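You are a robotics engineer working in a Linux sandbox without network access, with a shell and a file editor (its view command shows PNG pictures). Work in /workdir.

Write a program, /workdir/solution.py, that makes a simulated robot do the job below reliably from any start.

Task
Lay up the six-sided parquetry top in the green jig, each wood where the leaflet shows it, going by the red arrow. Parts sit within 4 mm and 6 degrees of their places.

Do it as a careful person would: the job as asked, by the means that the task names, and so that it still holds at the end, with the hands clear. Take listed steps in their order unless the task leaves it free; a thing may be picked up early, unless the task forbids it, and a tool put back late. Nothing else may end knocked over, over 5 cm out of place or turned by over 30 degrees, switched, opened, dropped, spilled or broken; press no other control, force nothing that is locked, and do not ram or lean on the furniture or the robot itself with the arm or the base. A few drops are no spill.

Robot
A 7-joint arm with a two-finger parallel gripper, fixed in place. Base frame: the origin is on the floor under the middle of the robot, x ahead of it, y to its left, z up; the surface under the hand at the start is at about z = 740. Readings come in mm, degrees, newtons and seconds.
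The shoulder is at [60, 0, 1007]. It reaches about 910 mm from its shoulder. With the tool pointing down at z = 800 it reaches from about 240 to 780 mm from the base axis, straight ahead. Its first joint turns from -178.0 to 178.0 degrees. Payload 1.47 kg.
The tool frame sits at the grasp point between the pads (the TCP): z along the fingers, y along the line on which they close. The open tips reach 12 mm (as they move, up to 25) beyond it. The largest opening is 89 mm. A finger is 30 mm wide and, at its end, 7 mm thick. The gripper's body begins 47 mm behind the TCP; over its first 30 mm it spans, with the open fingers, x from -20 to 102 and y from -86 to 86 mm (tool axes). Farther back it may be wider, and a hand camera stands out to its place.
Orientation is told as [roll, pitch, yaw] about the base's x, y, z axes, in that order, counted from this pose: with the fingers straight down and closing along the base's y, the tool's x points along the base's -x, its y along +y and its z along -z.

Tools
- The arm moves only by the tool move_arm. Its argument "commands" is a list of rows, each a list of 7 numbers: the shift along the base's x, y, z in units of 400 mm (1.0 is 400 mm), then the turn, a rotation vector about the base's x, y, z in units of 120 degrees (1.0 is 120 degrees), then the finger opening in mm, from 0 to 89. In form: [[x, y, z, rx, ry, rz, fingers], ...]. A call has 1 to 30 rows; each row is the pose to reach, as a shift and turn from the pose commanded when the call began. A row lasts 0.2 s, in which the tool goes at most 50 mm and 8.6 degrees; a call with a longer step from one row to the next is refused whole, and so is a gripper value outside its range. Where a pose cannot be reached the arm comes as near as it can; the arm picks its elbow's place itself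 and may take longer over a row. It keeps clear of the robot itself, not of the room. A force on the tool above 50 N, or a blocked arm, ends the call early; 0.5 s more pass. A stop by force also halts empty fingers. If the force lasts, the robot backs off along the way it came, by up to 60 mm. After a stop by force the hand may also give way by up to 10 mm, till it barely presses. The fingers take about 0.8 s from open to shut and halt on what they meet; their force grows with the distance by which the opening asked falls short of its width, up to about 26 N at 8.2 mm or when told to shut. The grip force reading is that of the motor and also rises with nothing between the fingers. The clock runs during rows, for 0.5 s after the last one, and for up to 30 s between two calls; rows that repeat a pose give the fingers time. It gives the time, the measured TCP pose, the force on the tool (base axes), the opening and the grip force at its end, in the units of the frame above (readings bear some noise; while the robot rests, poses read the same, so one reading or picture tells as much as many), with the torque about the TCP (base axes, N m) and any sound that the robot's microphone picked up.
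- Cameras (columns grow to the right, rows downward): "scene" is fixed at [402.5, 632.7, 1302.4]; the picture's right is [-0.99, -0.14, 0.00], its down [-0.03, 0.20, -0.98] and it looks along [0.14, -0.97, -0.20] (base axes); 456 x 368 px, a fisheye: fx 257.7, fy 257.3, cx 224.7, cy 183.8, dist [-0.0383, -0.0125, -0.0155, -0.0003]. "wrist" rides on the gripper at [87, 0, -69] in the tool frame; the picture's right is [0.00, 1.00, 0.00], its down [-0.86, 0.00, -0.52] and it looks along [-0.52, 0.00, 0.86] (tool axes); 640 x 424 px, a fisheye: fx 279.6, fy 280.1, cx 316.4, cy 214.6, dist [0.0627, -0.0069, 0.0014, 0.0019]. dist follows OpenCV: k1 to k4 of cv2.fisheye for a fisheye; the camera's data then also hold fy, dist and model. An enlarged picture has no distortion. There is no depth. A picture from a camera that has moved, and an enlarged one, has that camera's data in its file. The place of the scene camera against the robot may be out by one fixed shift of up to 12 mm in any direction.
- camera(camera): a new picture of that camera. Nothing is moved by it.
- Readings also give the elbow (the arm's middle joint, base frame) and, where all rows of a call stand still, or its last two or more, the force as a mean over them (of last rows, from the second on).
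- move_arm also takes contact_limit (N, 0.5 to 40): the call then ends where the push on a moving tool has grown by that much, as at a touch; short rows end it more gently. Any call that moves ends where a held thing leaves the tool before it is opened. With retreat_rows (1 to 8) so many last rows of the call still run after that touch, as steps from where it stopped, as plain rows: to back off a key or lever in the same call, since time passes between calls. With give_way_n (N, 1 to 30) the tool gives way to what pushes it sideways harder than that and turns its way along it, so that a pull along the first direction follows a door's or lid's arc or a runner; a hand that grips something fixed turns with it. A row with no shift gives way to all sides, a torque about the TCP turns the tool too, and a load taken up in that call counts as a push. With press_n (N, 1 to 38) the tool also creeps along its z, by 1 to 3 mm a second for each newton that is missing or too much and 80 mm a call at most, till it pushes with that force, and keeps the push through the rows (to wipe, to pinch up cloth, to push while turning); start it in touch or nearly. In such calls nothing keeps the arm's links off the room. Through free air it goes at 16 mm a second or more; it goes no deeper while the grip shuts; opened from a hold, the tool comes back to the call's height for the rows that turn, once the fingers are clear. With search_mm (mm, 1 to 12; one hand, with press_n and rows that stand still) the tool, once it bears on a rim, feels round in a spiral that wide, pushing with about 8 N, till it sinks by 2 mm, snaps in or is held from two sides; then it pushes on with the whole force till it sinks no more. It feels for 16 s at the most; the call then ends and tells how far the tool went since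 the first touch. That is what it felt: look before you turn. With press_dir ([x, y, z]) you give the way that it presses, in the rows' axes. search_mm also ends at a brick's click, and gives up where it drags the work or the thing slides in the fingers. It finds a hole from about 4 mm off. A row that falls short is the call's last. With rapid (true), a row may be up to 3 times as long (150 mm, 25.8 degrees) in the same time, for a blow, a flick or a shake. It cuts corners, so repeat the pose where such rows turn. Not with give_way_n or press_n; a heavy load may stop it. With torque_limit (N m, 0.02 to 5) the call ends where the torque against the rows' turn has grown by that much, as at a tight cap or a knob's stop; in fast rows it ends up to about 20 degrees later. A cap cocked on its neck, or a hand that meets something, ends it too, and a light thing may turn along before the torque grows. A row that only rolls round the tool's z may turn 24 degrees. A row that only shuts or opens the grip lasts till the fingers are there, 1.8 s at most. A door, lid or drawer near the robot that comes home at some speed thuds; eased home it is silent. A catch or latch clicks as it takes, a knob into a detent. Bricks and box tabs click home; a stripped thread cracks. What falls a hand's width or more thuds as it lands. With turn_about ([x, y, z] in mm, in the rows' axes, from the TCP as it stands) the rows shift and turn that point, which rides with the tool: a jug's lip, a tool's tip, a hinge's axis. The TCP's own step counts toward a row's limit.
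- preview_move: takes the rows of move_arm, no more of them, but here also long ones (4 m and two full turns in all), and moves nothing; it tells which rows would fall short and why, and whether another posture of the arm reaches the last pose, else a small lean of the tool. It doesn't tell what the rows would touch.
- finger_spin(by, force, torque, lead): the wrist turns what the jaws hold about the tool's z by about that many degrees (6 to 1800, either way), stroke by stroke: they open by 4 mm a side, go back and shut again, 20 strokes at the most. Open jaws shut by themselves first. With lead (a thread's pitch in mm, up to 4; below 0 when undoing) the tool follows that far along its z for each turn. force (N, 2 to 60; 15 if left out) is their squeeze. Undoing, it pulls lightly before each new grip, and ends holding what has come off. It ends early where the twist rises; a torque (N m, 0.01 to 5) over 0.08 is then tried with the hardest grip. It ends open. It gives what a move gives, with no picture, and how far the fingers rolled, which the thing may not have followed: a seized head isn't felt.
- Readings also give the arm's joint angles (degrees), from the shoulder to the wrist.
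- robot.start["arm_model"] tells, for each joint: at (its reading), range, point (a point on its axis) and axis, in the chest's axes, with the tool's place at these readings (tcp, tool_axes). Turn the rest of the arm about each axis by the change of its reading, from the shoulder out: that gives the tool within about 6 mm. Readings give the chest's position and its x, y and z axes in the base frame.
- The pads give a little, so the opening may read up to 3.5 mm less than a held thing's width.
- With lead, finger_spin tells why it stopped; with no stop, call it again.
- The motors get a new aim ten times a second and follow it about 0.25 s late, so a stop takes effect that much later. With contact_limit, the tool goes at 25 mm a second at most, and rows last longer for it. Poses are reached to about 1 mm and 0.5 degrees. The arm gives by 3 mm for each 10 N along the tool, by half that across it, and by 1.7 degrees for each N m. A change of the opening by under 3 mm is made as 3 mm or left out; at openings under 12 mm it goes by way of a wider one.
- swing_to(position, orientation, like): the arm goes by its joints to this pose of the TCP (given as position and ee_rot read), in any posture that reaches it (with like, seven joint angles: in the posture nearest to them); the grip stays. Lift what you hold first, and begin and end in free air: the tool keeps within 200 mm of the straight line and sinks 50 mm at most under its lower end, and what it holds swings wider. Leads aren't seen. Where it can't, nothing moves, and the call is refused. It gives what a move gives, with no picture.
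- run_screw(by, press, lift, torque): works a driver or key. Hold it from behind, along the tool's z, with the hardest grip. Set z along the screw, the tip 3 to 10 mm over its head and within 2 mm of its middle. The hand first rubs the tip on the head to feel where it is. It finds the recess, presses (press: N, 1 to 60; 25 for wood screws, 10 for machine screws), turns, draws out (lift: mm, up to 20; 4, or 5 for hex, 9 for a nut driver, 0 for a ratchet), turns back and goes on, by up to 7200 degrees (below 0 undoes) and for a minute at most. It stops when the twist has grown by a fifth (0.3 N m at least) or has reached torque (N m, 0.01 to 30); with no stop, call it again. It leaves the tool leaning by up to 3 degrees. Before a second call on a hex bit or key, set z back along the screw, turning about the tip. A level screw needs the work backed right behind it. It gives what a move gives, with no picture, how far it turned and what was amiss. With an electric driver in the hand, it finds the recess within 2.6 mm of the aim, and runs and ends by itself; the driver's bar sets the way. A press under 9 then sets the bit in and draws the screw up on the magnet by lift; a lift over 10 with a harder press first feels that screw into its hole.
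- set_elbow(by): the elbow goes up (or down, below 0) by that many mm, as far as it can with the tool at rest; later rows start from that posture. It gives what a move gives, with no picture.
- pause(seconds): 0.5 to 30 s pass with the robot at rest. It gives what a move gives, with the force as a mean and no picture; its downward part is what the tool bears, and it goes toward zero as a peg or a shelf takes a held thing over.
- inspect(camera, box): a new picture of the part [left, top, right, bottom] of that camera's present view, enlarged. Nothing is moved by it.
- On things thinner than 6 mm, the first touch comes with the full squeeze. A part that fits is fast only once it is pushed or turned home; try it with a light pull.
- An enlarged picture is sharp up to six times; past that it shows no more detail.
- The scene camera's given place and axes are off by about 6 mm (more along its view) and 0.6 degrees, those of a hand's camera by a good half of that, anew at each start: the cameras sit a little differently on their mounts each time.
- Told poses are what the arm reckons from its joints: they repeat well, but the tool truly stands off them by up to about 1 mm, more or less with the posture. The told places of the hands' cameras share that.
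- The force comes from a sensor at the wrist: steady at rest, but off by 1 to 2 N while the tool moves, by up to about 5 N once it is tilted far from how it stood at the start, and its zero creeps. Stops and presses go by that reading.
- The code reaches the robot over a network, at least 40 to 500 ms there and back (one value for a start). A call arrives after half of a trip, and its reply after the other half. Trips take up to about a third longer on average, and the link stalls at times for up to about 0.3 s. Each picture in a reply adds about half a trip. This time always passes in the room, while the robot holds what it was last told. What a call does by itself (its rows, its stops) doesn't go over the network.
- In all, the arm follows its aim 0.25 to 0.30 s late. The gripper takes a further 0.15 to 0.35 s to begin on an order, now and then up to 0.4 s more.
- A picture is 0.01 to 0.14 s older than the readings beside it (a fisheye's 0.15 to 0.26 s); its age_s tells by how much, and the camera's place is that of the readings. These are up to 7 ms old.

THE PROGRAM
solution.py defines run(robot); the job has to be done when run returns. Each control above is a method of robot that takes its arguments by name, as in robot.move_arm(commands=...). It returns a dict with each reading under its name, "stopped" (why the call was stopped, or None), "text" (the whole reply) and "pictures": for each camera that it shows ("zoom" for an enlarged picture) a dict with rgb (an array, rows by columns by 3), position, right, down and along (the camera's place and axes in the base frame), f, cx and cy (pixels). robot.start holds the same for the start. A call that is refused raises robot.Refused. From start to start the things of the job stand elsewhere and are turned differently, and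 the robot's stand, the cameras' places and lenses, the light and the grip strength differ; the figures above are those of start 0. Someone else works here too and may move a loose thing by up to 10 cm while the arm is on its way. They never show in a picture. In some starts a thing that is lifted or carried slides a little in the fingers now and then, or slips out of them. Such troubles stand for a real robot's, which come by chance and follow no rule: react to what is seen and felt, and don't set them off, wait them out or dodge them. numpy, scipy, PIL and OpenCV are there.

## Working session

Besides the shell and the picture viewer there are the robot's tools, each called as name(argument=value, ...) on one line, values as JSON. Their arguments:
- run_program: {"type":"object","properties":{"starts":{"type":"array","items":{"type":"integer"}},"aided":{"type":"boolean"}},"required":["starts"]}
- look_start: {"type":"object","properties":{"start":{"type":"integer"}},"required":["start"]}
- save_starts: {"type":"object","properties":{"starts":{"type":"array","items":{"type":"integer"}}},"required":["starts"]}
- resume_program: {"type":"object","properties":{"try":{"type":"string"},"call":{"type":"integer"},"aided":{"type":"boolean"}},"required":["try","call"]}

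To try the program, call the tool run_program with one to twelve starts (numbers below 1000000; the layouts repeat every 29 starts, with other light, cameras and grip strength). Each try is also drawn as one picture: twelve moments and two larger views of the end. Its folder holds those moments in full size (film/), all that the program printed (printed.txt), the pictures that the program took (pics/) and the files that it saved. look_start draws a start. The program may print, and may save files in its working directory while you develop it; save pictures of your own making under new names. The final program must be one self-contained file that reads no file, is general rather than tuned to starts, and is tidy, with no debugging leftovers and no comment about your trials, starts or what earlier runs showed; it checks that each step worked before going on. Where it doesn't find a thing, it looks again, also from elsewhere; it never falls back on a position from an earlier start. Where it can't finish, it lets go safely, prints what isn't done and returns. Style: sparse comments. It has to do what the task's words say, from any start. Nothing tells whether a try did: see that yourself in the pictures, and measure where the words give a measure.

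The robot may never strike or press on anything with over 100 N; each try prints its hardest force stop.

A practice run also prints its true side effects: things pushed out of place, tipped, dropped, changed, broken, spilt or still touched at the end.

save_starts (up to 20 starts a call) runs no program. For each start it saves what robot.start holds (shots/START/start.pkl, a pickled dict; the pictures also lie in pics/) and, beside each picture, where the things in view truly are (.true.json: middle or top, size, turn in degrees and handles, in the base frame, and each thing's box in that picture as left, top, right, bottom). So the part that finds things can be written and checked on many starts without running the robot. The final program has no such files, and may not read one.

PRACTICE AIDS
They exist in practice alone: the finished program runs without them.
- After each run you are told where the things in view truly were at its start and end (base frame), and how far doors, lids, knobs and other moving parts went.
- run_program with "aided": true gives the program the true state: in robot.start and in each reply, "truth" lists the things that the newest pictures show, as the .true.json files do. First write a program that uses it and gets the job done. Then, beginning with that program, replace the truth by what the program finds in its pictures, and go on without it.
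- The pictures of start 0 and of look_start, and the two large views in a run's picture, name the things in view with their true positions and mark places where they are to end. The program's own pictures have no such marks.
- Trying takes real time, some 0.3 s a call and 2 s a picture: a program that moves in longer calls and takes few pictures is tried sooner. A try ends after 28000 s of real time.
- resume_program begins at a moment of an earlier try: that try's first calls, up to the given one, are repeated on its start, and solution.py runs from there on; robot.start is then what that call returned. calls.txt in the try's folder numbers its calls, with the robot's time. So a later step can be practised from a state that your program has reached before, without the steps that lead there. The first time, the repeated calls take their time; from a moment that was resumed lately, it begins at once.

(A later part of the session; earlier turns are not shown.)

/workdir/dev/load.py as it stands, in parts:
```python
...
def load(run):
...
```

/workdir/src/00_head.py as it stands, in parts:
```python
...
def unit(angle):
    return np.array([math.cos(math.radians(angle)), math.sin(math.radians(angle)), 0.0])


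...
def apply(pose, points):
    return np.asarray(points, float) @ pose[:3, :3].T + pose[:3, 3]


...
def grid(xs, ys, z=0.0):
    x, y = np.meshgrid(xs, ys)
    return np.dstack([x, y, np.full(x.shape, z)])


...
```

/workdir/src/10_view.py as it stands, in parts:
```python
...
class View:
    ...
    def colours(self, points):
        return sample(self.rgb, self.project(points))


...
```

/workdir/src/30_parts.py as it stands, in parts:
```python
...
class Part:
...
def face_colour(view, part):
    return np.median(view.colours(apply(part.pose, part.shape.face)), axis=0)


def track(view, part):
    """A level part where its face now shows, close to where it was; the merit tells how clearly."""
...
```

```bash
cd /workdir && cat src/70_plan.py src/80_job.py
```

```text
# ---------------------------------------------------------------- planning

ABOVE = 60.0
HOVER = 34.0
RAKE = 18.0
FINGER = 7.3
UP = np.array([0.0, 0.0, 1.0])

# The hand comes down against `up` to `start`, grips `across` (or only pushes, if None) and goes to `end`.
Move = namedtuple("Move", "cost part start up across opening end slot", defaults=(None, None, None))


def pinches(part, pitches, offsets, rises):
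    """Ways to take a part by two parallel faces, the easiest first."""
    moves = []
    for (normal, across), side in itertools.product(part.shape.grips, (1, -1)):
        closing = side * part.pose[:3, :3] @ normal
        roll = math.degrees(math.asin(np.clip(closing[2], -1, 1)))
        if abs(roll) > 46:
            continue
        base = level(part.pose[:3, 3], heading(closing) - 90) @ frame(turn=(roll, 0, 0))
        to_tool = frame((0, 0, tip_reach(across))) @ FLIP
        moves += [Move(abs(roll) + abs(pitch) + abs(offset) + 2 * rise, part,
                       base @ frame((offset, 0, rise), (0, pitch, 0)) @ to_tool, base[:3, 2], across)
                  for pitch, offset, rise in itertools.product(pitches, offsets, rises)]
    return sorted(moves, key=lambda move: move.cost)


def pad_area(move):
    """How much (mm²) of the worse placed pad lies on the part."""
    to_part = inverse(move.part.pose) @ move.start
    pads = [[(x, side * (move.across / 2 - 0.3), tip_reach(move.across) - back)
             for x in range(-14, 15, 4) for back in range(1, 25, 2)] for side in (-1, 1)]
    return 8 * (move.part.shape.solid.above(apply(to_part, pads)).max(-1) < 0).sum(1).min()


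def cheapest(moves):
    return min(moves, key=lambda move: move.cost, default=None)


class Planner:
    """Chooses what to do with which part."""

    def __init__(self, arm, bench):
        self.arm, self.bench = arm, bench
        self.failures = []

    def effort(self, move):
        """The move with the costs of getting there, of a strained wrist and of having failed before."""
        arm = self.arm
        away = arm.off(raised(move.start, ABOVE))
        strain = max(abs(arm.wrist(move.start)), abs(arm.wrist(move.end)), 80) - 80
        failed = sum(apart(move.start, pose) < 12 for pose in self.failures)
        return move._replace(cost=move.cost + min(away / 4, 10) + strain / 5 + arm.radius(move.start) / 40 + 15 * failed)

    def open_to(self, pose, width, parts, room):
        return (self.arm.reaches(pose) and self.arm.reaches(raised(pose, ABOVE))
                and self.bench.clearance(pose, width) > 1 and self.bench.room(pose, width, parts) > room)

    def with_opening(self, move):
        """The move with the widest useful opening that fits among the other things, or None."""
        if not self.arm.reaches(move.start) or pad_area(move) < 90:
            return None
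        others = self.bench.others(move.part)
        for spare in (14, 9, 5):
            if all(self.open_to(frame(back * move.up) @ move.start, move.across + spare, others, 1.8) for back in (0, 12)):
                return move._replace(opening=move.across + spare, cost=move.cost + 2 * (14 - spare))
        return None

    def release_height(self, end, across):
        """How far above its seat a part must be let go, so that the fingers stay off its neighbours."""
        others = list(self.bench.laid.values())
        return next((height for height in np.arange(0.5, THICK, 0.5)
                     if self.bench.room(raised(end, height), across + 4, others) > 1.3), THICK)

    def lay(self, parts, slots):
        """Straight from where it lies into a slot."""
        moves = []
        for part in parts:
            if part.kind != slots[0].kind or slant(part.pose) > 3:
                continue
            grasps = filter(None, map(self.with_opening, pinches(part, [0], (0, -6, 6, -12, 12), [0])))
            for move, slot, turn in itertools.product(grasps, slots, part.shape.turns):
                end = self.bench.jig @ slot.pose @ level((0, 0, 0), turn) @ inverse(part.pose) @ move.start
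                if self.arm.reaches(end):
                    moves.append(self.effort(move._replace(end=end, slot=slot)))
        laid = list(self.bench.laid.values())
        return cheapest(move._replace(cost=move.cost + 6 * (self.bench.room(move.end, move.across + 4, laid) < 1.3))
                        for move in sorted(moves, key=lambda move: move.cost)[:60]
                        if self.bench.clearance(move.end, move.opening) > 3)

    def tidy(self, tolerance):
        """A push with the back of a finger on the side of a laid part that stands out farthest, or None."""
        sides = []
        for slot, part in self.bench.laid.items():
            seat = self.bench.seat(slot, part)
            ring = apply(inverse(seat) @ part.pose, part.shape.ring(0, 0))[:, :2] - part.shape.outline
            for side, normal in enumerate(part.shape.normals):
                ends = ring[[side, (side + 1) % 4]] @ normal
                if ends.max() > tolerance:
                    sides.append((ends, side, slot))
        pushes = (self.push(*entry) for entry in sorted(sides, key=lambda entry: -entry[0].max()))
        return next(filter(None, pushes), None)

    def push(self, ends, side, slot):
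        bench, part = self.bench, self.bench.laid[slot]
        seat = bench.seat(slot, part)
        first, second = apply(seat, part.shape.ring(0, 2)[[side, (side + 1) % 4]])
        length, outward = np.linalg.norm(second - first), heading(second - first) - 90
        slope = (ends[1] - ends[0]) / length
        best_offset = np.clip((ends[1] - ends[0]) / ends.max(), -1, 1) * max(length / 2 - 15, 0)
        moved = (part.pose - seat)[:3, 3]
        options = sorted(itertools.product(np.linspace(-0.3, 0.3, 11) * length, (-30, 0, 30)),
                         key=lambda option: abs(option[0] - best_offset) - 3 * moved @ unit(outward + option[1]))
        for room, (offset, skew) in itertools.product((2.2, 1.4), options):
            place = ((first + second) / 2 + offset * unit(outward + 90) + FINGER * unit(outward) + tip_reach(0) * UP)
            back = (ends.mean() + slope * offset + 15 * abs(slope) + 2.5) / unit(skew)[0] * unit(outward + skew)
            moves = [Move(0, part, hand(place + back, yaw), UP, None, 0, hand(place, yaw), slot)
                     for yaw in (outward - 90, outward + 90)]
            move = cheapest(map(self.effort, moves))
            if self.open_to(move.start, 0, bench.others(), room) and bench.room(move.end, 0, bench.others(part)) > -0.3:
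                return move
        return None

    def shift(self, parts):
        """To a free spot within easy reach, where it lies flat."""
        moves = []
        for part in parts:
            ways = pinches(part, range(-50, 51, 10), (0, -8, 8, -16, 16, -26, 26, -36, 36), (0, 3, 6, 10, 16))
            grasps = itertools.islice(filter(None, map(self.with_opening, ways)), 6)
            moves += [self.effort(move) for move in map(self.with_spot, grasps) if move]
        return cheapest(moves)

    def with_spot(self, move):
        """The move with an end at which the part can be let go on the table, or None."""
        arm, bench, part = self.arm, self.bench, move.part
        others = bench.others(part)
        spots = grid(*[np.arange(-640, 641, 20.0)] * 2).reshape(-1, 3)
        spots = spots[abs(np.linalg.norm(spots, axis=1) - 480) < 150] + (*arm.shoulder[:2], bench.table[2, 3] + 4)
        spots = spots[bench.on_table(spots)]
        crowding = np.maximum(part.shape.outline.max() + 25 - bench.gaps(spots, others), 0)
        spots = spots[np.argsort(np.linalg.norm(spots - part.pose[:3, 3], axis=1) + 30 * crowding)]
        # A part that stands on its side is leant over so far that it falls flat.
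        face = part.pose[:3, 2] * math.copysign(1, part.pose[2, 2])
        axis = np.cross(face, (0, 0, 1))
        flatten = frame(turn=axis / (np.linalg.norm(axis) + 1e-9) * min(slant(part.pose), 52))
        tool = flatten @ frame(-part.pose[:3, 3]) @ move.start
        spheres = hand_spheres(move.opening)
        lowest = min(apply(flatten, part.corners() - part.pose[:3, 3])[:, 2].min(),
                     (apply(tool, spheres[:, :3])[:, 2] - spheres[:, 3]).min() - 1.5)
        for spot in spots[:40:4]:
            for turn in sorted(range(-180, 180, 20), key=abs):
                end = level((*spot[:2], bench.table[2, 3] - lowest), turn) @ tool
                if (self.open_to(end, move.opening, others, 1) and (part.shape is LOZENGE or abs(arm.wrist(end)) > 30)
                        and all(map(arm.reaches, arm.line(raised(move.start, 45), raised(end, 45), 30)))):
                    return move._replace(end=end, slot=None)
        return None

    def rake(self, parts):
        """Pushed along the table, where it is too far, too near or too hemmed in to be gripped."""
        moves = []
        for part, turn in itertools.product(parts, range(0, 360, 15)):
            way = unit(self.arm.bearing(part.pose) + turn)
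            cost, length = self.rake_length(part, way)
            if length:
                moves += itertools.islice(self.rakes(part, way, cost, length), 2)
        return cheapest(map(self.effort, moves))

    def rakes(self, part, way, cost, length):
        offsets = (0, -12, 12, -28, 28, -40, 40) if part.shape is STRIP else (0, -10, 10)
        for offset, tilt, yaw in itertools.product(offsets, (0, 20, -20, 32, 44, 54), (0, 180)):
            start = hand((0, 0, 0), heading(way) + yaw, tilt)
            start[:3, 3] = apply(part.pose, (offset, 0, 0)) - tip_reach(RAKE) * start[:3, 2]
            if not self.arm.reaches(start):
                continue
            start = self.behind(part, way, start)
            # Pushed near its end, a strip only swings round.
            end = frame((length + 5 if abs(offset) < 15 else min(length, 70)) * way) @ start
            if (self.open_to(start, RAKE, self.bench.others(), 2)
                    and all(self.open_to(between(start, end, share), RAKE, [], 2) for share in (0.3, 0.6, 1))):
                yield Move(cost + abs(tilt) / 3 + abs(offset), part, start, UP, None, RAKE, end)

    def rake_length(self, part, way):
        bench, options = self.bench, [(math.inf, 0)]
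        others, struck = bench.others(part), 0
        for length in range(10, 190, 10):
            moved = frame(length * way) @ part.pose
            rim = apply(moved, part.shape.solid.points) * (1, 1, 0) + (0, 0, bench.table[2, 3] + 4)
            if bench.gaps(rim, []).min() < min(length / 10 - 2, 8) or not bench.on_table(moved[:3, 3]):
                break
            gap = bench.gaps(rim, others).min()
            struck += gap < 0
            strain = max(abs(self.arm.radius(moved) - 480) - 210, 0)
            if length >= 40:
                options.append((length / 10 + 5 * struck + np.clip(16 - gap, 0, 16) + strain, length))
        return min(options)

    def behind(self, part, way, pose):
        """The pose, moved so that the finger tips stand just behind the part."""
        tips = hand_spheres(RAKE)
        tips = tips[tips[:, 3] == 0, :3]
        pose = raised(pose, self.bench.table[2, 3] + 5 + slant(pose) / 7 - apply(pose, tips)[:, 2].min())
        while part.shape.sharp.above(apply(inverse(part.pose) @ pose, tips)).max(-1).min() < 3:
            pose[:3, 3] -= way
        return pose


# ---------------------------------------------------------------- the job

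class Job:
    def __init__(self, robot):
        self.arm = Arm(robot)
        self.bench = Bench(self.arm)
        self.planner = Planner(self.arm, self.bench)
        self.setbacks = (Trouble, robot.Refused)
        self.move = self.held = None
        self.pressed, self.pushes = set(), 0

    def prepare(self):
        bench = self.bench
        bench.find_jig()
        if not (bench.measure_jig() or bench.measure_jig()):
            raise Trouble("the jig could not be measured")
        bench.read_leaflet()
        for round_number in range(3):
            bench.survey(round_number)
            if not bench.missing():
                return

    def lay_up(self):
        """Works till all parts are laid and pressed home, or till many steps have led no further."""
        bench, most_done, patience = self.bench, -1, 0
        while len(self.pressed) < len(bench.slots):
            if len(self.pressed) > most_done:
                most_done, patience = len(self.pressed), 40
            if patience <= 0:
                raise Trouble("nothing leads any further")
            try:
                self.step()
                patience -= 1
            except self.setbacks as trouble:
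                dbg("TROUBLE", trouble)
                self.recover()
                patience -= 4
            self.pressed &= set(bench.laid)

    def step(self):
        self.move = self.arm.last_hold = None
        unproven = [slot for slot in self.bench.laid if slot not in self.pressed]
        if unproven and not self.bench.strays():
            self.press_home(unproven[0])
            return
        move = self.move = self.choose()
        dbg("MOVE", move.part.kind, ("lay" if move.slot else "shift") if move.across else "tidy" if move.slot else "rake", round(move.cost), six(move.part.pose), "r", round(self.arm.radius(move.part.pose)), "lean", slant(move.start), "open", move.opening)
        if move.across:
            self.pick_up(move)
            (self.lay if move.slot else self.set_down)(move)
        else:
            (self.tidy if move.slot else self.rake)(move)

    def plan(self):
        bench, planner = self.bench, self.planner
        slots = bench.open_slots()
        slots = [slot for slot in slots if slot.kind == slots[0].kind]
        parts = [part for part in bench.loose if part.kind == slots[0].kind and bench.lies_flat(part)]
        move = (planner.shift(bench.strays()) or planner.tidy(1.4 + 0.1 * self.pushes)
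                or planner.lay(parts, slots) or planner.shift(parts) or planner.rake(parts))
        if move is None:
            raise Trouble(f"no {slots[0].kind} can be got at")
        return move

    def choose(self):
        """Goes over the next part and returns the move that a fresh look at it bears out."""
        arm, bench = self.arm, self.bench
        move = self.plan()
        for _ in range(8):
            above = raised(move.start, ABOVE)
            on_table = bench.lies_flat(move.part)
            opening = 80 if on_table and bench.clearance(above, 80) > 3 else move.opening
            if not bench.travel(above, opening=opening, rest=1):
                self.planner.failures.append(move.start)
                bench.unwind()
            elif not on_table:
                return move
            else:
                bench.update(arm.look(), move.part.pose[:3, 3], 130)
                if bench.missing():
                    dbg("GONE", dict(bench.missing()))
                    bench.look_round(move.part.pose[:3, 3])
            move = self.plan()
            if arm.off(raised(move.start, ABOVE)) < 20:
                return move
        raise Trouble("the parts are not where they seem to be")

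    def reach_down(self, move):
        arm = self.arm
        arm.move(frame(28 * move.up) @ move.start, step=15, opening=move.opening, rest=1)
        arm.move(move.start, step=5, contact_limit=4)
        if arm.off(move.start) > 3:
            raise Trouble("the fingers met something on the way down")

    def push(self, move, step, back_off):
        arm = self.arm
        self.reach_down(move)
        arm.move(move.end, step=step, contact_limit=9)
        dbg("pushed", (arm.pose - move.end)[:3, 3] @ move.end[:3, 1] * np.sign((move.start - move.end)[:3, 3] @ move.end[:3, 1]), distance(move.start, move.end))
        arm.move(between(arm.aim, move.start, back_off / max(distance(arm.aim, move.start), back_off)))
        arm.rise(ABOVE)

    def rake(self, move):
        self.bench.loose.remove(move.part)
        self.push(move, step=7, back_off=6)
        self.bench.look_round(self.arm.pose[:3, 3])

    def tidy(self, move):
        self.pushes += 1
        error = self.bench.sight_jig(self.arm.look()) @ inverse(self.bench.jig)
        self.push(move._replace(start=error @ move.start, end=error @ move.end), step=1, back_off=2)
        self.check_jig()

    def check_jig(self):
        self.bench.check_jig()
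        if self.bench.missing():
            raise Trouble("a laid part is out of its place")

    def pick_up(self, move):
        arm = self.arm
        self.reach_down(move)
        arm.grip(0)
        if abs(arm.width - move.across) > 3:
            arm.grip(move.opening)
            raise Trouble("the grip missed")
        self.bench.loose.remove(move.part)
        self.bench.balked.clear()
        self.held = inverse(move.start) @ move.part.pose
        lift = max(self.bench.jig[2, 3] + HOVER + 4 - move.part.corners()[:, 2].min(), 16)
        self.carry(arm.move(frame(8 * move.up) @ arm.aim, raised(arm.aim, lift), step=20))

    def carry(self, arrived=True):
        if not self.arm.holds:
            raise Trouble("a part slipped out of the fingers")
        if not arrived:
            raise Trouble("the arm was stopped on its way")

    def put_down(self, move):
        arm, bench = self.arm, self.bench
        self.carry(bench.travel(raised(move.end, HOVER + BOARD_THICK + 4), step=30))
        self.carry(arm.move(raised(move.end, 26), step=20))
        arm.move(raised(move.end, -1), step=4, contact_limit=3)
        arm.grip(move.opening)
        arm.rise(ABOVE)

    def set_down(self, move):
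        self.put_down(move)
        self.bench.look_round((move.end @ self.held)[:3, 3])
        if self.bench.on_board(move.part.pose[:3, 3], 40):
            self.check_jig()

    def measure_hold(self, part):
        """Looks where the part truly sits in the fingers."""
        arm = self.arm
        expected = part.at(arm.pose @ self.held)
        view = arm.look(apply(expected.pose, part.shape.ring(12, 0)))
        keep("held", P=expected.pose, kind=part.kind)
        part = fit_held(view, expected)
        dbg("held", six(inverse(arm.pose) @ part.pose @ inverse(expected.pose) @ arm.pose), part.merit)
        if part.merit < 0.62:
            raise Trouble("a part sits badly in the fingers")
        self.held = inverse(arm.pose) @ part.pose
        return part

    def lay(self, move):
        arm, bench = self.arm, self.bench
        seat = inverse(bench.jig) @ move.end @ self.held
        self.pushes = 0
        self.carry(bench.travel(raised(move.end, HOVER + 8), step=30))
        if not (self.insert(move, seat) or self.insert(move, seat)):
            raise Trouble(f"a {move.part.kind} did not go in")
        if move.part.shape is STRIP:
            arm.move(frame(-1.2 * (bench.jig @ seat)[:3, 1]) @ arm.aim, step=0.6, contact_limit=3)
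        if (arm.pose @ self.held)[2, 3] > bench.jig[2, 3] + THICK / 2 + 4:
            # Barely opened, the pads guide the part down.
            arm.grip(move.across + 1.2)
        arm.grip(move.across + 4.3)
        arm.rise(bench.jig[2, 3] + THICK + 45 - arm.pose[2, 3])
        bench.laid[move.slot] = move.part.at(bench.jig @ seat)
        self.press_home(move.slot)

    def insert(self, move, seat):
        """Lowers the held part into its seat as far as the fingers have room; True if it went in."""
        arm, bench = self.arm, self.bench
        self.carry(arm.move(raised(bench.jig @ seat @ inverse(self.held), HOVER), step=10, rest=1))
        part = self.measure_hold(move.part)
        jig = bench.sight_jig(arm.look(), [part])
        end = jig @ seat @ inverse(self.held)
        height = self.planner.release_height(bench.jig @ seat @ inverse(self.held), move.across)
        if height > 16:
            raise Trouble("the part sits too low in the fingers")
        self.carry(arm.move(raised(end, THICK + 8), raised(end, THICK + 2), step=4))
        dbg("err", (arm.pose @ self.held - end @ self.held)[:2, 3], turn_between(end, arm.pose), "jig", (jig - bench.jig)[:2, 3], "low", height)
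        arm.move(raised(end, THICK), raised(end, height), step=2, contact_limit=10)
        self.carry()
        dbg("in", (arm.pose @ self.held - end @ self.held)[:3, 3], turn_between(end, arm.pose), arm.force, arm.torque)
        return arm.pose[2, 3] - end[2, 3] < height + 2.5

    def press_home(self, slot):
        arm, bench = self.arm, self.bench
        part = bench.laid[slot]
        flush = hand(part.pose[:3, 3] + (THICK / 2 + tip_reach(0)) * UP, yaw_and_lean(arm.pose)[0])
        if distance(arm.pose, flush) > 25:
            bench.travel(raised(flush, ABOVE), opening=0)
        arm.move(raised(flush, 18), opening=0, rest=2)
        arm.move(raised(flush, -4), step=3, contact_limit=4)
        dbg("seat", arm.pose[2, 3] - flush[2, 3])
        if arm.pose[2, 3] > flush[2, 3] + 1:
            arm.move(raised(flush, -6), step=2, contact_limit=16)
            dbg("seat2", arm.pose[2, 3] - flush[2, 3])
        proud = arm.pose[2, 3] - flush[2, 3]
        arm.rise(40)
        if abs(proud) > 1.5:
            del bench.laid[slot]
            bench.balked.add(slot)
            raise Trouble(f"a {part.kind} did not seat")
        self.pressed.add(slot)
        self.check_jig()

    def recover(self):
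        """Empties the hand and finds out where things have got to."""
        arm, bench, move = self.arm, self.bench, self.move
        bench.unfound = Counter()
        if move:
            self.planner.failures.append(move.start)
            bench.loose = [part for part in bench.loose if part is not move.part]
        if not self.put_aside():
            self.let_go()
            here, before = arm.pose, arm.pose if arm.last_hold is None else arm.last_hold
            count = round(distance(here, before) / 160)
            for place in [between(here, before, share)[:3, 3] for share in np.linspace(0, 1, count + 1)]:
                if bench.missing():
                    bench.seek_strays(place)
        bench.look_round((move.start if move and arm.last_hold is None else arm.pose if arm.last_hold is None else arm.last_hold)[:3, 3])
        bench.check_jig()
        if bench.missing():
            bench.seek_strays(bench.jig[:3, 3])

    def put_aside(self):
        """Puts what the hand holds on a free spot of the table; True if that was done."""
        arm, move = self.arm, self.move
        with contextlib.suppress(*self.setbacks):
            self.carry()
            self.carry(arm.rise(20))
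            aside = self.planner.with_spot(move._replace(part=move.part.at(arm.pose @ self.held), start=arm.pose))
            if aside:
                self.put_down(aside)
                return True
        return False

    def let_go(self):
        """Sets down what the hand still holds, and lifts the hand clear."""
        arm = self.arm
        if arm.holds:
            arm.move(raised(arm.aim, self.bench.table[2, 3] + 28 - arm.aim[2, 3]), step=5, contact_limit=3)
            arm.grip(min(arm.width + 8, 89))
        arm.rise(np.clip(TABLE_Z + 150 - arm.pose[2, 3], 0, ABOVE))


def run(robot):
    job = Job(robot)
    try:
        job.prepare()
        job.lay_up()
    except job.setbacks as trouble:
        print(f"Stopped: {trouble}.")
```

```bash
cd /workdir && cat dev/rec.py dev/chaos.py dev/ed.py dev/v1.py ev.sh lg.sh dev/load.py; ls runs dev
```

```text
import pickle as _pk, time as _time
MAXCALLS=1300
CHAOS=globals().get('CHAOS',0)
def _chaos(s,name,k):
    if not CHAOS or name!='move_arm' or s.last is None: return None
    c=k['commands']
    if c[0][6]!=0 or s.last['gripper_width']<10 or s.last['grasp_force']<10 or s.n-s.dropped<45: return None
    if s.rng.random()>CHAOS*len(c)*(0.3 if 'contact_limit' in k else 1): return None
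    j=max(s.rng.integers(len(c)),s.rng.integers(len(c)))
    w=s.last['gripper_width']+10
    rows=[r[:6]+[w if i>=j else 0] for i,r in enumerate(c[:j+2])]
    s.r.move_arm(**dict(k,commands=rows))
    s.r.move_arm(commands=[[0,0,0.06,0,0,0,w]])
    r=s.r.move_arm(commands=[[0,0,0,0,0,0,0]]*2)
    s.dropped=s.n;dbg('CHAOS',j,len(c))
    return dict(r,stopped='chaos')
def near_truth(part):
    T=_R.truth
    if not T: return None
    T=[t for t in (T['things'] if isinstance(T,dict) else T) if part.kind in t['name']]
    t=min(T,key=lambda t:np.linalg.norm(np.array(t['centre'])-part.pose[:3,3]),default=None)
    return t and (t['centre'],t['yaw'],t['tilt'])
class _Rec:
    truth=None;last=None;dropped=0
    def __init__(s, robot):
        s.r=robot; s.start=robot.start; s.Refused=robot.Refused; s.n=0; s.rng=np.random.default_rng(int(abs(robot.start['pictures']['wrist']['rgb'].astype(int).sum())))
        s.f=open('log.txt','w'); s.p=open('calls.pkl','wb'); _pk.dump(('start',{},robot.start),s.p)
    def __getattr__(s,name):
        def call(**k):
            s.n+=1
            if s.n>MAXCALLS: raise SystemExit('too many calls')
            try: r=_chaos(s,name,k) or getattr(s.r,name)(**k)
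            except s.Refused as e:
                dbg('REFUSED',name,e); _pk.dump((name,k,str(e)),s.p); raise
            s.truth=r.get('truth') or getattr(s.__class__,'truth',None)
            if 'position' in r: s.last=r
            q=dict(r); q['pictures']={c:dict(p,rgb=cv2.imencode('.jpg',p['rgb'],[cv2.IMWRITE_JPEG_QUALITY,97,cv2.IMWRITE_JPEG_SAMPLING_FACTOR,cv2.IMWRITE_JPEG_SAMPLING_FACTOR_444])[1]) for c,p in r.get('pictures',{}).items()}
            _pk.dump((name,k,q),s.p); s.p.flush()
            if 'position' in r:
                print('   ',s.n,name,len(k.get('commands',[])),{a:b for a,b in k.items() if a not in('commands','position','orientation','like')} or '',r['time_s'],r['position'],r['ee_rot'],'F',r['wrist_force'],'T',r['torque'],'w',r['gripper_width'],r['grasp_force'],'q',[round(v) for v in r['joint angles']],(r['stopped'] or '')[:110],file=s.f,flush=True)
            else: print('   ',s.n,name,k.get('box',''),r['text'][:200] if name=='preview_move' else '',file=s.f,flush=True)
            return r
        return call
def dbg(*a):
    print(f'#{_R.n}',*[np.round(x,2).tolist() if isinstance(x,(np.ndarray,float,np.floating)) else x for x in a],file=_R.f,flush=True)
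def six(T): return np.r_[T[:3,3],turn_between(np.eye(4),T)]
def keep(tag,**k):
    _pk.dump(('keep',dict(k,tag=tag,n=_R.n),None),_R.p)
_run=run
def run(robot):
    global _R
    _R=_Rec(robot); t=_time.time()
    _run(_R)
    _R.p.flush()
    dbg('END real',_time.time()-t,'cpu',_time.process_time())
CHAOS=0.025
def sub(path,old,new,cnt=1):
    path='/workdir/'+path
    s=open(path).read(); assert s.count(old)>=1,(path,old); open(path,'w').write(s.replace(old,new,cnt))
def cut(path,start,end,new):
    path='/workdir/'+path
    s=open(path).read(); i=s.index(start); j=s.index(end,i) if end else len(s); open(path,'w').write(s[:i]+new+s[j:])
exec(open('/workdir/dev/load.py').read())
ims=[]
for a in sys.argv[2:]:
    r,ns=a.split(':');K,V=load(r)
    for n in ns.split(','): ims.append(V[int(n)]().rgb)
tile(ims,int(sys.argv[1]))
#!/bin/sh
# ev.sh RUNPREFIX : events
for d in /workdir/runs/$1*; do echo "== $(basename $d) $(cat $d/printed.txt | head -3) laid=$(grep LAID $d/log.txt | tail -1 | awk '{print NF-2}') tidy=$(grep -c ' tidy ' $d/log.txt) rake=$(grep -c ' rake ' $d/log.txt) shift=$(grep -c ' shift ' $d/log.txt) $(grep END $d/log.txt | cut -c1-40)"; grep -E "TROUBLE|STRAY|GONE|CHAOS|REFUSED|left the tool" $d/log.txt | sed -E 's/move_arm ([0-9]+) .*(stopped.*)/move \1 \2/' | cut -c1-${2:-150} | head -${3:-14}; done
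#!/bin/sh
# lg.sh run from to
awk -v a=$2 -v b=$3 '{n=$1; sub(/#/,"",n); if (n+0>=a && n+0<=b) print}' /workdir/runs/$1/log.txt | sed -E "s/\[//g;s/\]//g;s/, / /g;s/ q .*stopped in/ STOP/;s/ q [-0-9 ]*$//;s/move_arm/m/;s/'contact_limit'/cl/;s/: the force on the tool changed.*//;s/^ +//" | cut -c1-${4:-170}
from scipy.optimize import least_squares
import glob,pickle,json,sys,time
for _f in sorted(glob.glob('/workdir/src/*.py')): exec(compile(open(_f).read(),_f,'exec'))
np.set_printoptions(suppress=True,precision=2,linewidth=170)
def tp(r):
    T=frame(r['position']);T[:3,:3]=Rotation.from_euler('xyz',r['ee_rot'],degrees=True).as_matrix()@np.diag([-1.,1,-1]);return T
def start_view(i):
    s=pickle.load(open(f'/workdir/shots/{i}/start.pkl','rb'))
    return View(s['pictures']['wrist'],tp(s),s['gripper_width'],inverse(tp(s))@camera_pose(s['pictures']['wrist']),np.eye(4))
def truth(i):
    T={}
    for c in ['scene','wrist']:
        for t in json.load(open(f'/workdir/shots/{i%29}/pics/000_{c}.true.json'))['things']: T[(t['name'],tuple(t['centre']))]=t
    return list(T.values())
def tile(ims,n,path='/tmp/a.png',scale=1):
    h=max(i.shape[0] for i in ims);w=max(i.shape[1] for i in ims)
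    ims=[np.pad(np.clip(i,0,255).astype('u1'),((0,h-i.shape[0]),(0,w-i.shape[1]),(0,0))) for i in ims]
    while len(ims)%n: ims.append(ims[0]*0)
    im=np.vstack([np.hstack(ims[i:i+n]) for i in range(0,len(ims),n)])[:,:,::-1]
    cv2.imwrite(path,cv2.resize(im,None,fx=scale,fy=scale,interpolation=cv2.INTER_AREA if scale<1 else cv2.INTER_CUBIC))
def load(run):
    out=[];f=open(f'/workdir/runs/{run}/calls.pkl','rb');n=0;views={};last=None;v=None
    while True:
        try: name,k,r=pickle.load(f)
        except EOFError: break
        if name=='keep': k['view']=v;out.append(k);continue
        if name!='start': n+=1
        if isinstance(r,str): continue
        if 'position' in r: last=r
        for c,p in r.get('pictures',{}).items():
            if c=='scene': continue
            if name!='start': p=dict(p,rgb=cv2.imdecode(p['rgb'],1))
            else: T0=inverse(tp(r))@camera_pose(p)
            v=Lazy(p,last,r.get('truth'));v.T0=T0;views[n]=v
    return out,views
class Lazy:
    def __init__(s,p,last,truth): s.p,s.last,s.truth=p,last,truth
    def __call__(s,mount=np.eye(4)): return View(s.p,tp(s.last),s.last['gripper_width'],s.T0,mount)
def dbg(*a): print(*[np.round(x,2).tolist() if isinstance(x,(np.ndarray,float,np.floating)) else x for x in a])
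def six(T): return np.r_[T[:3,3],turn_between(np.eye(4),T)]
def keep(*a,**k): pass
def draw(v,ms=(),k=1):
    im=np.ascontiguousarray(cv2.resize(v.rgb,None,fx=k,fy=k).clip(0,255).astype('u1'))
    for m,pose in ms:
        for a,b,w in zip(v.project(apply(pose,m.points)),m.found,m.weight):
            cv2.circle(im,tuple(int(round(((x+.5)*k-.5)*8)) for x in b),9,(255,0,0) if w>.15 else (255,0,255),-1,cv2.LINE_AA,3)
            cv2.circle(im,tuple(int(round(((x+.5)*k-.5)*8)) for x in a),6,(0,255,0),-1,cv2.LINE_AA,3)
    return im
dev:
cal007.pkl
chaos.py
ed.py
far.py
held_011.pkl
held_012.pkl
load.py
meas.py
mk_stray.py
mk_top.py
rec.py
rel.py
stray_012.pkl
t1.py
t10.py
t11.py
t12.py
t13.py
t14.py
t15.py
t16.py
t17.py
t18.py
t19.py
t2.py
t20.py
t21.py
t22.py
t3.py
t4.py
t5.py
t6.py
t7.py
t8.py
t9.py
tid.py
top.pkl
v1.py
x1.py
x2.py
xlib.py

runs:
003_start1
004_start14
006_start14
007_start1
007_start13
007_start16
007_start19
007_start25
008_start20
009_start20
010_start19
010_start20
010_start21
010_start4
011_start10
011_start11
011_start19
011_start21
011_start4
011_start9
012_start0
012_start1
012_start2
012_start3
012_start5
012_start6
012_start7
012_start8
```

```bash
cd /workdir && ./lg.sh 012_start2 196 226 210
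```

```text
196 m 11  372.0 396.6 -32.8 895.2 0.0 15.2 146.9 F 0.4 0.1 -0.3 T 0.02 0.06 -0.02 w 88.9 0.1
197 inspect 166 9 466 308 
#197 sight 313 0.99
#197 LAID
198 m 6  374.9 470.3 8.6 944.1 0.1 -0.1 172.4 F 0.1 -0.1 0.0 T 0.01 0.01 0.0 w 88.9 0.1
199 inspect 222 10 521 299 
200 m 5  377.3 451.7 -120.2 944.7 0.0 -0.1 172.3 F 0.1 -0.1 -0.1 T 0.01 0.02 0.0 w 88.9 0.0
201 inspect 111 14 414 299 
202 m 4  379.6 367.3 -42.5 926.4 0.0 13.7 172.4 F 0.3 0.2 0.0 T -0.01 0.06 -0.01 w 88.9 0.1
203 inspect 149 9 487 296 
#203 STRAY strip 0.83 347.75 -94.35 757.84 yaw -60.41 tilt 2.36 true (348.0 -95.0 759.0 -60.0 0)
#203 STRAY strip 0.82 425.24 -138.95 759.13 yaw 0.16 tilt 0.2 true (425.0 -139.0 759.0 0.0 0)
#203 STRAY strip 0.82 502.6 -4.97 759.23 yaw 119.98 tilt 2.24 true (502.0 -5.0 759.0 -60.0 180)
#203 STRAY strip 0.82 503.48 -94.14 758.31 yaw 60.0 tilt 2.99 true (503.0 -94.0 759.0 60.0 0)
#203 STRAY strip 0.78 424.55 39.74 758.69 yaw 179.92 tilt 1.19 true (425.0 39.0 759.0 -180.0 0)
204 m 13  413.1 633.0 -394.6 837.2 -5.1 0.2 -168.9 F 0.4 0.4 0.0 T -0.06 0.05 0.01 w 33.9 0.0
#204 MOVE strip shift 32 632.52 -392.42 751.43 -84.8 -7.61 10.2 r 694 lean 5.01 open 34.0
205 m 4  414.8 633.8 -396.7 803.4 -5.0 -0.1 -168.6 F 0.6 0.3 -0.1 T -0.06 0.08 0.01 w 33.5 0.0
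206 m 6 {cl: 4} 416.9 632.7 -394.8 776.9 -5.0 0.0 -168.7 F 0.4 0.3 -0.2 T -0.06 0.05 0.01 w 33.5 0.0
207 m 2  418.5 632.9 -394.8 776.3 -5.0 0.0 -168.7 F 0.2 0.5 0.0 T -0.07 0.04 0.01 w 19.9 21.1
208 m 4  420.4 632.7 -394.7 824.7 -5.0 0.0 -168.7 F 0.1 0.3 -0.2 T -0.05 0.01 0.0 w 19.9 21.3
209 m 19  425.1 580.5 -313.5 824.1 -56.7 0.3 71.6 F 0.2 -0.1 -0.7 T 0.08 0.04 -0.01 w 19.9 20.7
210 m 2  426.4 580.0 -313.0 803.2 -57.2 0.2 71.6 F 0.4 0.2 -0.3 T 0.07 0.1 -0.05 w 19.9 21.0
211 m 7 {cl: 3} 428.7 579.8 -313.1 775.8 -57.1 -0.2 71.4 F 0.4 -0.1 -0.3 T 0.1 0.1 -0.02 w 19.9 21.1
212 m 2  430.4 579.8 -313.1 775.8 -57.1 -0.2 71.4 F 0.5 0.0 0.0 T 0.09 0.1 -0.03 w 33.9 0.1
213 m 3  431.9 580.1 -312.8 835.8 -57.1 -0.2 71.4 F 0.2 0.4 -0.2 T 0.05 0.04 -0.08 w 33.9 0.1
214 m 15  435.9 577.4 -307.6 920.9 0.0 20.1 149.3 F 0.3 0.0 -0.3 T 0.02 0.03 -0.02 w 88.9 0.1
215 camera  
216 m 3  438.5 601.4 -246.3 934.1 0.1 7.3 149.6 F 0.2 0.1 -0.4 T -0.02 0.03 -0.01 w 88.9 0.0
217 inspect 209 9 521 288 
218 m 5  441.0 534.8 -358.4 933.9 0.1 7.4 149.2 F 0.5 0.4 -0.1 T -0.06 0.07 -0.02 w 88.9 0.1
219 inspect 111 9 422 288 
220 m 5  443.4 501.2 -262.6 911.9 0.0 30.1 149.6 F 0.0 0.0 -0.1 T 0.03 0.01 -0.02 w 88.9 0.1
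221 inspect 151 9 481 303 
#221 STRAY strip 0.7 612.91 -322.86 752.97 yaw 73.13 tilt 86.69 true (613.0 -323.0 751.0 73.0 90)
222 m 13  453.0 614.6 -323.1 838.4 3.4 0.1 73.3 F 0.0 0.3 0.1 T -0.06 0.0 0.0 w 33.9 0.0
#222 MOVE strip shift 29 612.91 -322.86 752.97 -73.83 -54.54 58.07 r 640 lean 3.31 open 34.0
223 m 4  454.7 615.8 -323.6 805.7 3.4 0.1 72.8 F 0.2 0.3 0.0 T -0.06 0.01 0.0 w 33.9 0.1
224 m 6 {cl: 4} 456.8 614.0 -324.2 778.4 3.4 0.1 72.8 F 0.0 0.2 -0.1 T -0.04 -0.01 0.01 w 33.9 0.0
225 m 2  458.4 614.3 -324.1 778.6 3.4 0.2 72.8 F 0.0 0.3 0.1 T -0.06 0.01 0.01 w 20.3 21.1
226 m 3  459.9 614.5 -323.6 823.3 3.5 0.1 72.8 F 0.3 0.2 -0.5 T -0.04 0.03 0.0 w 20.3 21.4
```

```bash
cd /workdir && ./ev.sh 012 130 10; ls runs/012_start2 runs/012_start2/film | head -30; df -h /workdir | tail -1; du -sh runs
```

```text
== 012_start0 Stopped: nothing leads any further. laid=4 tidy=4 rake=0 shift=11 #484 END real 1255.55 cpu 243.01
#71 CHAOS 3 4
#71 TROUBLE a part slipped out of the fingers
#78 STRAY strip 0.83 [402.7, 10.6, 758.85] yaw -59.53 tilt 2.1 true ([403.0, 10.0, 759.0], -59.0, 0)
    130 move 3 stopped in row 3: the held thing left the tool; the commanded pose is now the measured one
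#130 TROUBLE a part slipped out of the fingers
#137 STRAY strip 0.8 [617.2, -374.32, 750.0] yaw -148.57 tilt 0.41 true ([618.0, -374.0, 750.0], -148.0, 0)
#148 CHAOS 2 6
#148 TROUBLE a part slipped out of the fingers
#155 STRAY strip 0.81 [676.06, 56.29, 749.44] yaw -91.77 tilt 0.58 true ([676.0, 57.0, 750.0], 89.0, 180)
#205 CHAOS 1 3
== 012_start1 Stopped: nothing leads any further. laid=1 tidy=8 rake=0 shift=0 #443 END real 967.34 cpu 172.17
#52 CHAOS 1 3
#52 TROUBLE a part slipped out of the fingers
#61 TROUBLE the fingers met something on the way down
#235 TROUBLE a strip did not go in
#262 TROUBLE a strip did not go in
#278 STRAY strip 0.83 [552.05, 95.54, 758.89] yaw 120.44 tilt 2.95 true ([553.0, 95.0, 759.0], 120.0, 0)
#290 TROUBLE a laid part is out of its place
#297 STRAY strip 0.81 [551.95, 95.43, 758.01] yaw 120.04 tilt 3.78 true ([552.0, 95.0, 759.0], 120.0, 0)
#324 TROUBLE a strip did not go in
#340 STRAY strip 0.84 [551.33, 95.14, 759.92] yaw 120.08 tilt 1.8 true ([552.0, 95.0, 759.0], 120.0, 0)
== 012_start2 Stopped: nothing leads any further. laid=4 tidy=8 rake=0 shift=15 #827 END real 2972.42 cpu 947.46
#61 CHAOS 12 15
#61 TROUBLE a part slipped out of the fingers
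#68 STRAY strip 0.82 [441.15, -114.72, 758.38] yaw 164.45 tilt 2.09 true ([441.0, -115.0, 759.0], -16.0, 180)
#186 CHAOS 1 4
#186 TROUBLE a part slipped out of the fingers
#193 STRAY strip 0.8 [632.52, -392.42, 751.43] yaw 11.53 tilt 84.99 true ([631.0, -393.0, 751.0], -168.0, 90)
#203 STRAY strip 0.83 [347.75, -94.35, 757.84] yaw -60.41 tilt 2.36 true ([348.0, -95.0, 759.0], -60.0, 0)
#203 STRAY strip 0.82 [425.24, -138.95, 759.13] yaw 0.16 tilt 0.2 true ([425.0, -139.0, 759.0], 0.0, 0)
#203 STRAY strip 0.82 [502.6, -4.97, 759.23] yaw 119.98 tilt 2.24 true ([502.0, -5.0, 759.0], -60.0, 180)
#203 STRAY strip 0.82 [503.48, -94.14, 758.31] yaw 60.0 tilt 2.99 true ([503.0, -94.0, 759.0], 60.0, 0)
== 012_start3 Stopped: nothing leads any further. laid=10 tidy=13 rake=0 shift=11 #1169 END real 4212.09 cpu 1772.64
#61 CHAOS 21 22
#61 TROUBLE a part slipped out of the fingers
#68 STRAY strip 0.82 [528.44, -16.14, 759.57] yaw 117.05 tilt 1.32 true ([528.0, -17.0, 759.0], 117.0, 0)
#179 TROUBLE a laid part is out of its place
#186 STRAY strip 0.84 [398.51, -93.71, 760.11] yaw -60.26 tilt 0.41 true ([398.0, -94.0, 759.0], -60.0, 0)
#186 STRAY strip 0.8 [475.15, 40.14, 758.13] yaw -179.66 tilt 1.25 true ([475.0, 40.0, 759.0], -180.0, 0)
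#186 STRAY strip 0.77 [475.56, -138.99, 758.82] yaw -0.28 tilt 1.66 true ([475.0, -139.0, 759.0], 0.0, 0)
#186 STRAY strip 0.79 [552.27, -5.35, 760.04] yaw 120.19 tilt 1.1 true ([552.0, -5.0, 759.0], 120.0, 0)
#186 STRAY strip 0.8 [552.5, -94.21, 759.11] yaw 59.92 tilt 1.72 true ([553.0, -94.0, 759.0], 60.0, 0)
#196 STRAY strip 0.84 [398.44, -93.48, 759.94] yaw -59.53 tilt 0.92 true ([398.0, -94.0, 759.0], -60.0, 0)
== 012_start5 Stopped: nothing leads any further. laid=4 tidy=12 rake=1 shift=1 #561 END real 1571.88 cpu 337.18
#46 CHAOS 7 12
#46 TROUBLE a part slipped out of the fingers
#53 STRAY strip 0.82 [420.08, 217.11, 758.97] yaw -15.26 tilt 1.01 true ([420.0, 217.0, 759.0], -15.0, 0)
#168 CHAOS 3 4
#168 TROUBLE a part slipped out of the fingers
#175 STRAY strip 0.83 [459.05, 378.7, 759.61] yaw 166.78 tilt 0.89 true ([459.0, 378.0, 759.0], 167.0, 0)
    218 move 3 stopped in row 3: the held thing left the tool; the commanded pose is now the measured one
#218 TROUBLE a part slipped out of the fingers
#225 STRAY strip 0.89 [709.44, 321.1, 760.06] yaw 127.27 tilt 87.18 true ([712.0, 317.0, 751.0], 128.0, 90)
#238 TROUBLE a laid part is out of its place
== 012_start6 Stopped: nothing leads any further. laid=7 tidy=4 rake=0 shift=13 #871 END real 3001.43 cpu 944.0
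#40 TROUBLE the grip missed
#47 STRAY strip 0.86 [302.31, 523.69, 749.57] yaw 6.22 tilt 0.79 true ([303.0, 523.0, 750.0], 6.0, 0)
#118 CHAOS 2 12
#118 TROUBLE a part slipped out of the fingers
#125 STRAY strip 0.81 [347.59, 552.3, 750.31] yaw -67.87 tilt 0.62 true ([348.0, 552.0, 750.0], -68.0, 0)
#188 CHAOS 2 3
#188 TROUBLE a part slipped out of the fingers
#195 STRAY strip 0.85 [377.72, 541.49, 750.41] yaw -161.34 tilt 1.4 true ([378.0, 541.0, 750.0], -161.0, 0)
#225 TROUBLE a laid part is out of its place
#232 STRAY strip 0.83 [417.41, 215.3, 759.53] yaw -15.5 tilt 2.58 true ([418.0, 215.0, 759.0], -15.0, 0)
== 012_start7 Stopped: nothing leads any further. laid=0 tidy=4 rake=0 shift=7 #573 END real 1809.04 cpu 442.21
#74 CHAOS 1 2
#74 TROUBLE a part slipped out of the fingers
#81 STRAY strip 0.83 [384.63, 251.18, 758.82] yaw -17.42 tilt 2.5 true ([384.0, 252.0, 759.0], -17.0, 0)
#121 CHAOS 9 12
#121 TROUBLE a part slipped out of the fingers
#128 STRAY strip 0.85 [470.3, 272.18, 759.63] yaw 45.36 tilt 1.67 true ([470.0, 273.0, 759.0], 45.0, 0)
#167 TROUBLE a laid part is out of its place
#174 STRAY strip 0.84 [384.53, 250.14, 760.21] yaw -15.14 tilt 0.31 true ([384.0, 250.0, 759.0], -15.0, 0)
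#174 STRAY strip 0.85 [429.68, 422.1, 759.53] yaw 164.99 tilt 2.02 true ([430.0, 422.0, 759.0], 165.0, 0)
#174 STRAY strip 0.81 [469.35, 272.45, 761.28] yaw 45.31 tilt 0.86 true ([470.0, 273.0, 759.0], 45.0, 0)
== 012_start8 Stopped: nothing leads any further. laid=7 tidy=2 rake=0 shift=16 #1095 END real 3797.72 cpu 1493.09
#61 CHAOS 10 23
#61 TROUBLE a part slipped out of the fingers
#68 STRAY strip 0.86 [353.36, 475.57, 760.12] yaw -50.64 tilt 19.05 true ([353.0, 475.0, 760.0], -50.0, 16)
#113 CHAOS 11 16
#113 TROUBLE a part slipped out of the fingers
#120 STRAY strip 0.81 [465.41, 414.2, 765.97] yaw 93.09 tilt 8.47 true ([465.0, 414.0, 766.0], 93.0, 8)
#144 TROUBLE the grip missed
#151 STRAY strip 0.81 [375.18, 621.23, 750.16] yaw 110.89 tilt 1.31 true ([375.0, 621.0, 750.0], 111.0, 0)
#162 CHAOS 14 15
#162 TROUBLE a part slipped out of the fingers
runs/012_start2:
calls.pkl
calls.txt
film
film.png
log.txt
pics
printed.txt
solution.py

runs/012_start2/film:
00_0s.png
01_51s.png
02_104s.png
03_171s.png
04_270s.png
05_436s.png
06_656s.png
07_917s.png
08_1136s.png
09_1400s.png
10_1752s.png
11_2135s.png
/dev/vda        252G  4.0G   78G   5% /
2.2G	runs
```

```bash
cd /workdir && grep -h "left the tool" runs/*/log.txt | cut -c1-150; cat > dev/t23.py <<'EOF'
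exec(open('/workdir/dev/load.py').read())
for run,ns in (('012_start2',(197,)),('012_start3',(179,)),('012_start7',(167,)),('012_start6',(225,)),('012_start5',(238,))):
    K,V=load(run);cal=[k for k in K if k['tag']=='cal'][0];J=cal['J']
    v0=cal['view'](cal['M']);b0=np.median(v0.colours(apply(J,grid(np.arange(-50,51,5),np.arange(-50,51,5)).reshape(-1,3))),axis=0)
    for k in K:
        if k['tag']=='top' and k['n'] in ns:
            v=k['view']();v.pose=k['pose']
            board=np.median(v.colours(apply(J,[121*unit(a) for a in range(0,360,60)])),axis=0)
            print(run,k['n'],'board',board,'cal',b0)
            for i,kind,P in k['laid']:
                p=track(v,Part(kind,P));print('  ',kind,round(p.merit,2),face_colour(v,p))
EOF
python3 dev/t23.py
```

```text
    151 move_arm 2  227.7 [651.4, 281.2, 820.5] [0.1, -0.3, -74.4] F [-0.4, -0.3, 0.4] T [0.03, -0.06, 0.01] w 0.0 22.5 q [0, 52, 39, 74, -34, 65, -63
    85 move_arm 10  180.6 [546.8, 5.0, 829.1] [-0.2, 0.1, -120.1] F [0.0, 0.2, -0.2] T [-0.03, -0.02, 0.01] w 0.0 22.9 q [-139, -19, 139, 123, 18, 44,
    130 move_arm 3  240.7 [614.9, -368.2, 822.2] [0.1, 0.0, -149.4] F [0.0, 0.2, -0.2] T [-0.02, 0.0, 0.0] w 0.0 20.8 q [2, 70, -69, 67, 63, 80, -90] 
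    287 move_arm 3  581.0 [569.5, 511.5, 822.2] [0.0, 10.0, -137.2] F [-0.2, 0.6, -0.6] T [-0.09, -0.05, -0.01] w 0.0 20.8 q [79, 84, -89, 60, 88, 83,
    651 move_arm 3  1642.3 [488.3, 12.3, 823.5] [-10.7, -0.2, 120.3] F [0.1, 0.8, 0.4] T [-0.13, 0.01, -0.02] w 0.0 16.9 q [-101, -10, 103, 143, 32, 2
    744 move_arm 3  1936.2 [493.7, -109.1, 819.9] [5.2, 0.0, -120.0] F [0.0, 0.7, 0.2] T [-0.12, -0.01, -0.02] w 0.0 17.4 q [-54, 9, 40, 137, -14, 32,
    218 move_arm 3  345.1 [724.2, 325.7, 819.4] [0.0, -30.1, -47.2] F [0.2, -0.2, 0.1] T [0.04, 0.04, -0.02] w 0.0 22.1 q [50, 72, -43, 43, 11, 66, -1
012_start2 197 board [196.69 166.38 120.75] cal [63.16 71.94 63.26]
   strip 0.75 [208.44 178.49 132.45]
   strip 0.67 [215.48 183.18 133.  ]
   strip 0.64 [193.07 162.63 116.05]
   strip 0.64 [194.19 163.33 116.89]
   strip 0.72 [194.53 164.22 118.17]
012_start3 179 board [199.8  164.83 117.83] cal [77.78 85.75 76.45]
   strip 0.66 [199.88 168.88 121.49]
   strip 0.61 [217.28 186.55 139.92]
   strip 0.68 [208.38 179.69 134.43]
   strip 0.65 [190.1  158.96 114.05]
   strip 0.7 [216.48 184.33 135.97]
012_start7 167 board [199.53 172.68 122.9 ] cal [75.44 86.34 74.  ]
   strip 0.67 [209.34 185.43 133.5 ]
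   strip 0.64 [207.   184.71 134.  ]
   strip 0.66 [202.94 178.84 125.73]
   strip 0.72 [208.   185.99 136.  ]
012_start6 225 board [165.19 139.63 100.62] cal [71.96 80.87 70.09]
   strip 0.73 [175.16 152.35 110.85]
   strip 0.7 [182.81 158.41 113.61]
   strip 0.67 [182.93 158.23 114.55]
   strip 0.64 [174.11 150.03 107.86]
   strip 0.69 [159.44 134.11  93.68]
   strip 0.6 [166.69 141.6   98.69]
012_start5 238 board [175.87 141.81  93.32] cal [67.89 75.03 60.87]
   strip 0.59 [185.01 152.46 101.77]
   strip 0.6 [179.56 147.25  97.35]
   strip 0.61 [175.94 144.57  96.03]
   strip 0.68 [174.43 143.61  95.54]
```

```bash
cd /workdir && cat dev/t18.py; head -c 3000 /tmp/tones012.txt; ls /tmp/tones*
```

```text
exec(open('/workdir/dev/load.py').read())
H=[]
for r in sorted(glob.glob('/workdir/runs/'+sys.argv[1]+'*')):
    r=r.split('/')[-1];K,V=load(r)
    s=int(r.split('start')[1]); T=truth(s)
    M=[k for k in K if k['tag']=='cal'][-1]['M']
    out={}
    for k in K:
        if k['tag']=='held':
            z=k['view'];H.append(dict(r=r,n=k['n'],P=k['P'],kind=k['kind'],p=z.p,last={a:b for a,b in z.last.items() if a!='pictures'},T0=z.T0,truth=z.truth,M=M))
        if k['tag']=='tone':
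            t=min(T,key=lambda t:np.linalg.norm(np.array(t['centre'])[:2]-k['P'][:2,3]))
            if np.linalg.norm(np.array(t['centre'])[:2]-k['P'][:2,3])<4:
                v=k['view']()
                c=np.median(v.colours(apply(k['P'],LOZENGE.face)),axis=0)
                out.setdefault(t['name'],[]).append((k['t'][1],k['t'][2],k['t'][0]+k['t'][2],warmth(c),redness(c),lightness(c)))
    for n,a in sorted(out.items()):
        a=np.array(a);print(r,n[:6],len(a),a.min(0),a.max(0))
pickle.dump(H,open('/workdir/dev/held_'+sys.argv[1]+'.pkl','wb'))
012_start0 cherry 53 [ 0.41 -0.27  0.62  0.81  0.38  4.32] [0.55 0.41 1.21 1.02 0.48 5.08]
012_start0 maple  48 [ 0.03  0.21  0.25  0.04 -0.01  4.9 ] [0.1  0.53 0.69 0.22 0.03 5.57]
012_start0 walnut 34 [ 0.26 -0.7  -0.2   0.37  0.2   3.73] [ 0.34 -0.34  0.11  0.57  0.27  5.01]
012_start1 cherry 24 [ 0.46 -0.23  0.67  0.83  0.38  4.33] [ 0.55 -0.11  0.82  0.98  0.48  5.04]
012_start1 maple  27 [ 0.02  0.24  0.21 -0.   -0.    4.95] [0.09 0.46 0.69 0.21 0.04 5.57]
012_start1 walnut 11 [ 0.26 -0.45  0.08  0.36  0.19  3.79] [ 0.33 -0.24  0.15  0.53  0.27  4.91]
012_start2 cherry 26 [ 0.4  -0.2   0.55  0.63  0.37  4.52] [0.54 0.36 1.14 0.93 0.48 5.02]
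012_start2 maple  33 [0.07 0.32 0.52 0.11 0.03 5.1 ] [0.12 0.48 0.72 0.2  0.05 5.48]
012_start2 walnut 12 [ 0.26 -0.66 -0.19  0.33  0.21  4.08] [ 0.34 -0.25  0.23  0.48  0.27  4.66]
012_start3 cherry 35 [ 0.47 -0.26  0.69  0.78  0.43  4.46] [ 0.54 -0.09  0.85  0.93  0.48  4.94]
012_start3 maple  19 [0.04 0.32 0.52 0.13 0.03 5.22] [0.1  0.48 0.66 0.24 0.07 5.53]
012_start3 walnut 19 [ 0.24 -0.52 -0.03  0.39  0.23  4.04] [ 0.35 -0.35  0.11  0.52  0.29  4.7 ]
012_start5 cherry 116 [ 0.49 -0.25  0.72  0.76  0.43  4.23] [0.56 0.37 1.27 1.03 0.51 4.61]
012_start5 maple  84 [0.05 0.35 0.5  0.18 0.03 4.98] [0.09 0.48 0.66 0.26 0.06 5.44]
012_start5 walnut 49 [ 0.26 -0.65 -0.14  0.46  0.23  3.87] [ 0.33 -0.39  0.08  0.57  0.29  4.59]
012_start6 cherry 13 [ 0.45 -0.21  0.68  0.76  0.38  4.49] [ 0.54 -0.09  0.9   0.94  0.47  4.93]
012_start6 maple  28 [0.06 0.34 0.53 0.11 0.02 5.07] [0.1  0.58 0.73 0.26 0.06 5.45]
012_start6 walnut 12 [ 0.24 -0.65 -0.1   0.36  0.2   4.07] [ 0.34 -0.35  0.09  0.48  0.26  4.59]
012_start7 cherry 111 [ 0.44 -0.23  0.63  0.68  0.36  4.54] [ 0.53 -0.11  0.82  0.94  0.46  4.91]
012_start7 maple  106 [ 0.04  0.25  0.34  0.06 -0.01  5.26] [0.09 0.51 0.66 0.18 0.02 5.57]
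012_start7 walnut 59 [ 0.25 -0.62 -0.17  0.34  0.17  4.16] [ 0.35 -0.41  0.06  0.51  0.26  4.74]
012_start8 cherry 95 [ 0.48 -0.24  0.72  0.72  0.41  4.36] [ 0.55 -0.07  0.92  0.9   0.48  4.69]
012_start8 maple  81 [ 0.04  0.36  0.6   0.09 -0.    4.87] [0.11 0.66 0.87 0.21 0.05 5.36]
012_start8 walnut 47 [ 0.23 -0.63 -0.16 -0.03 -0.01  3.97] [0.34 0.85 1.17 0.39 0.23 4.57]
/tmp/tones012.txt
```

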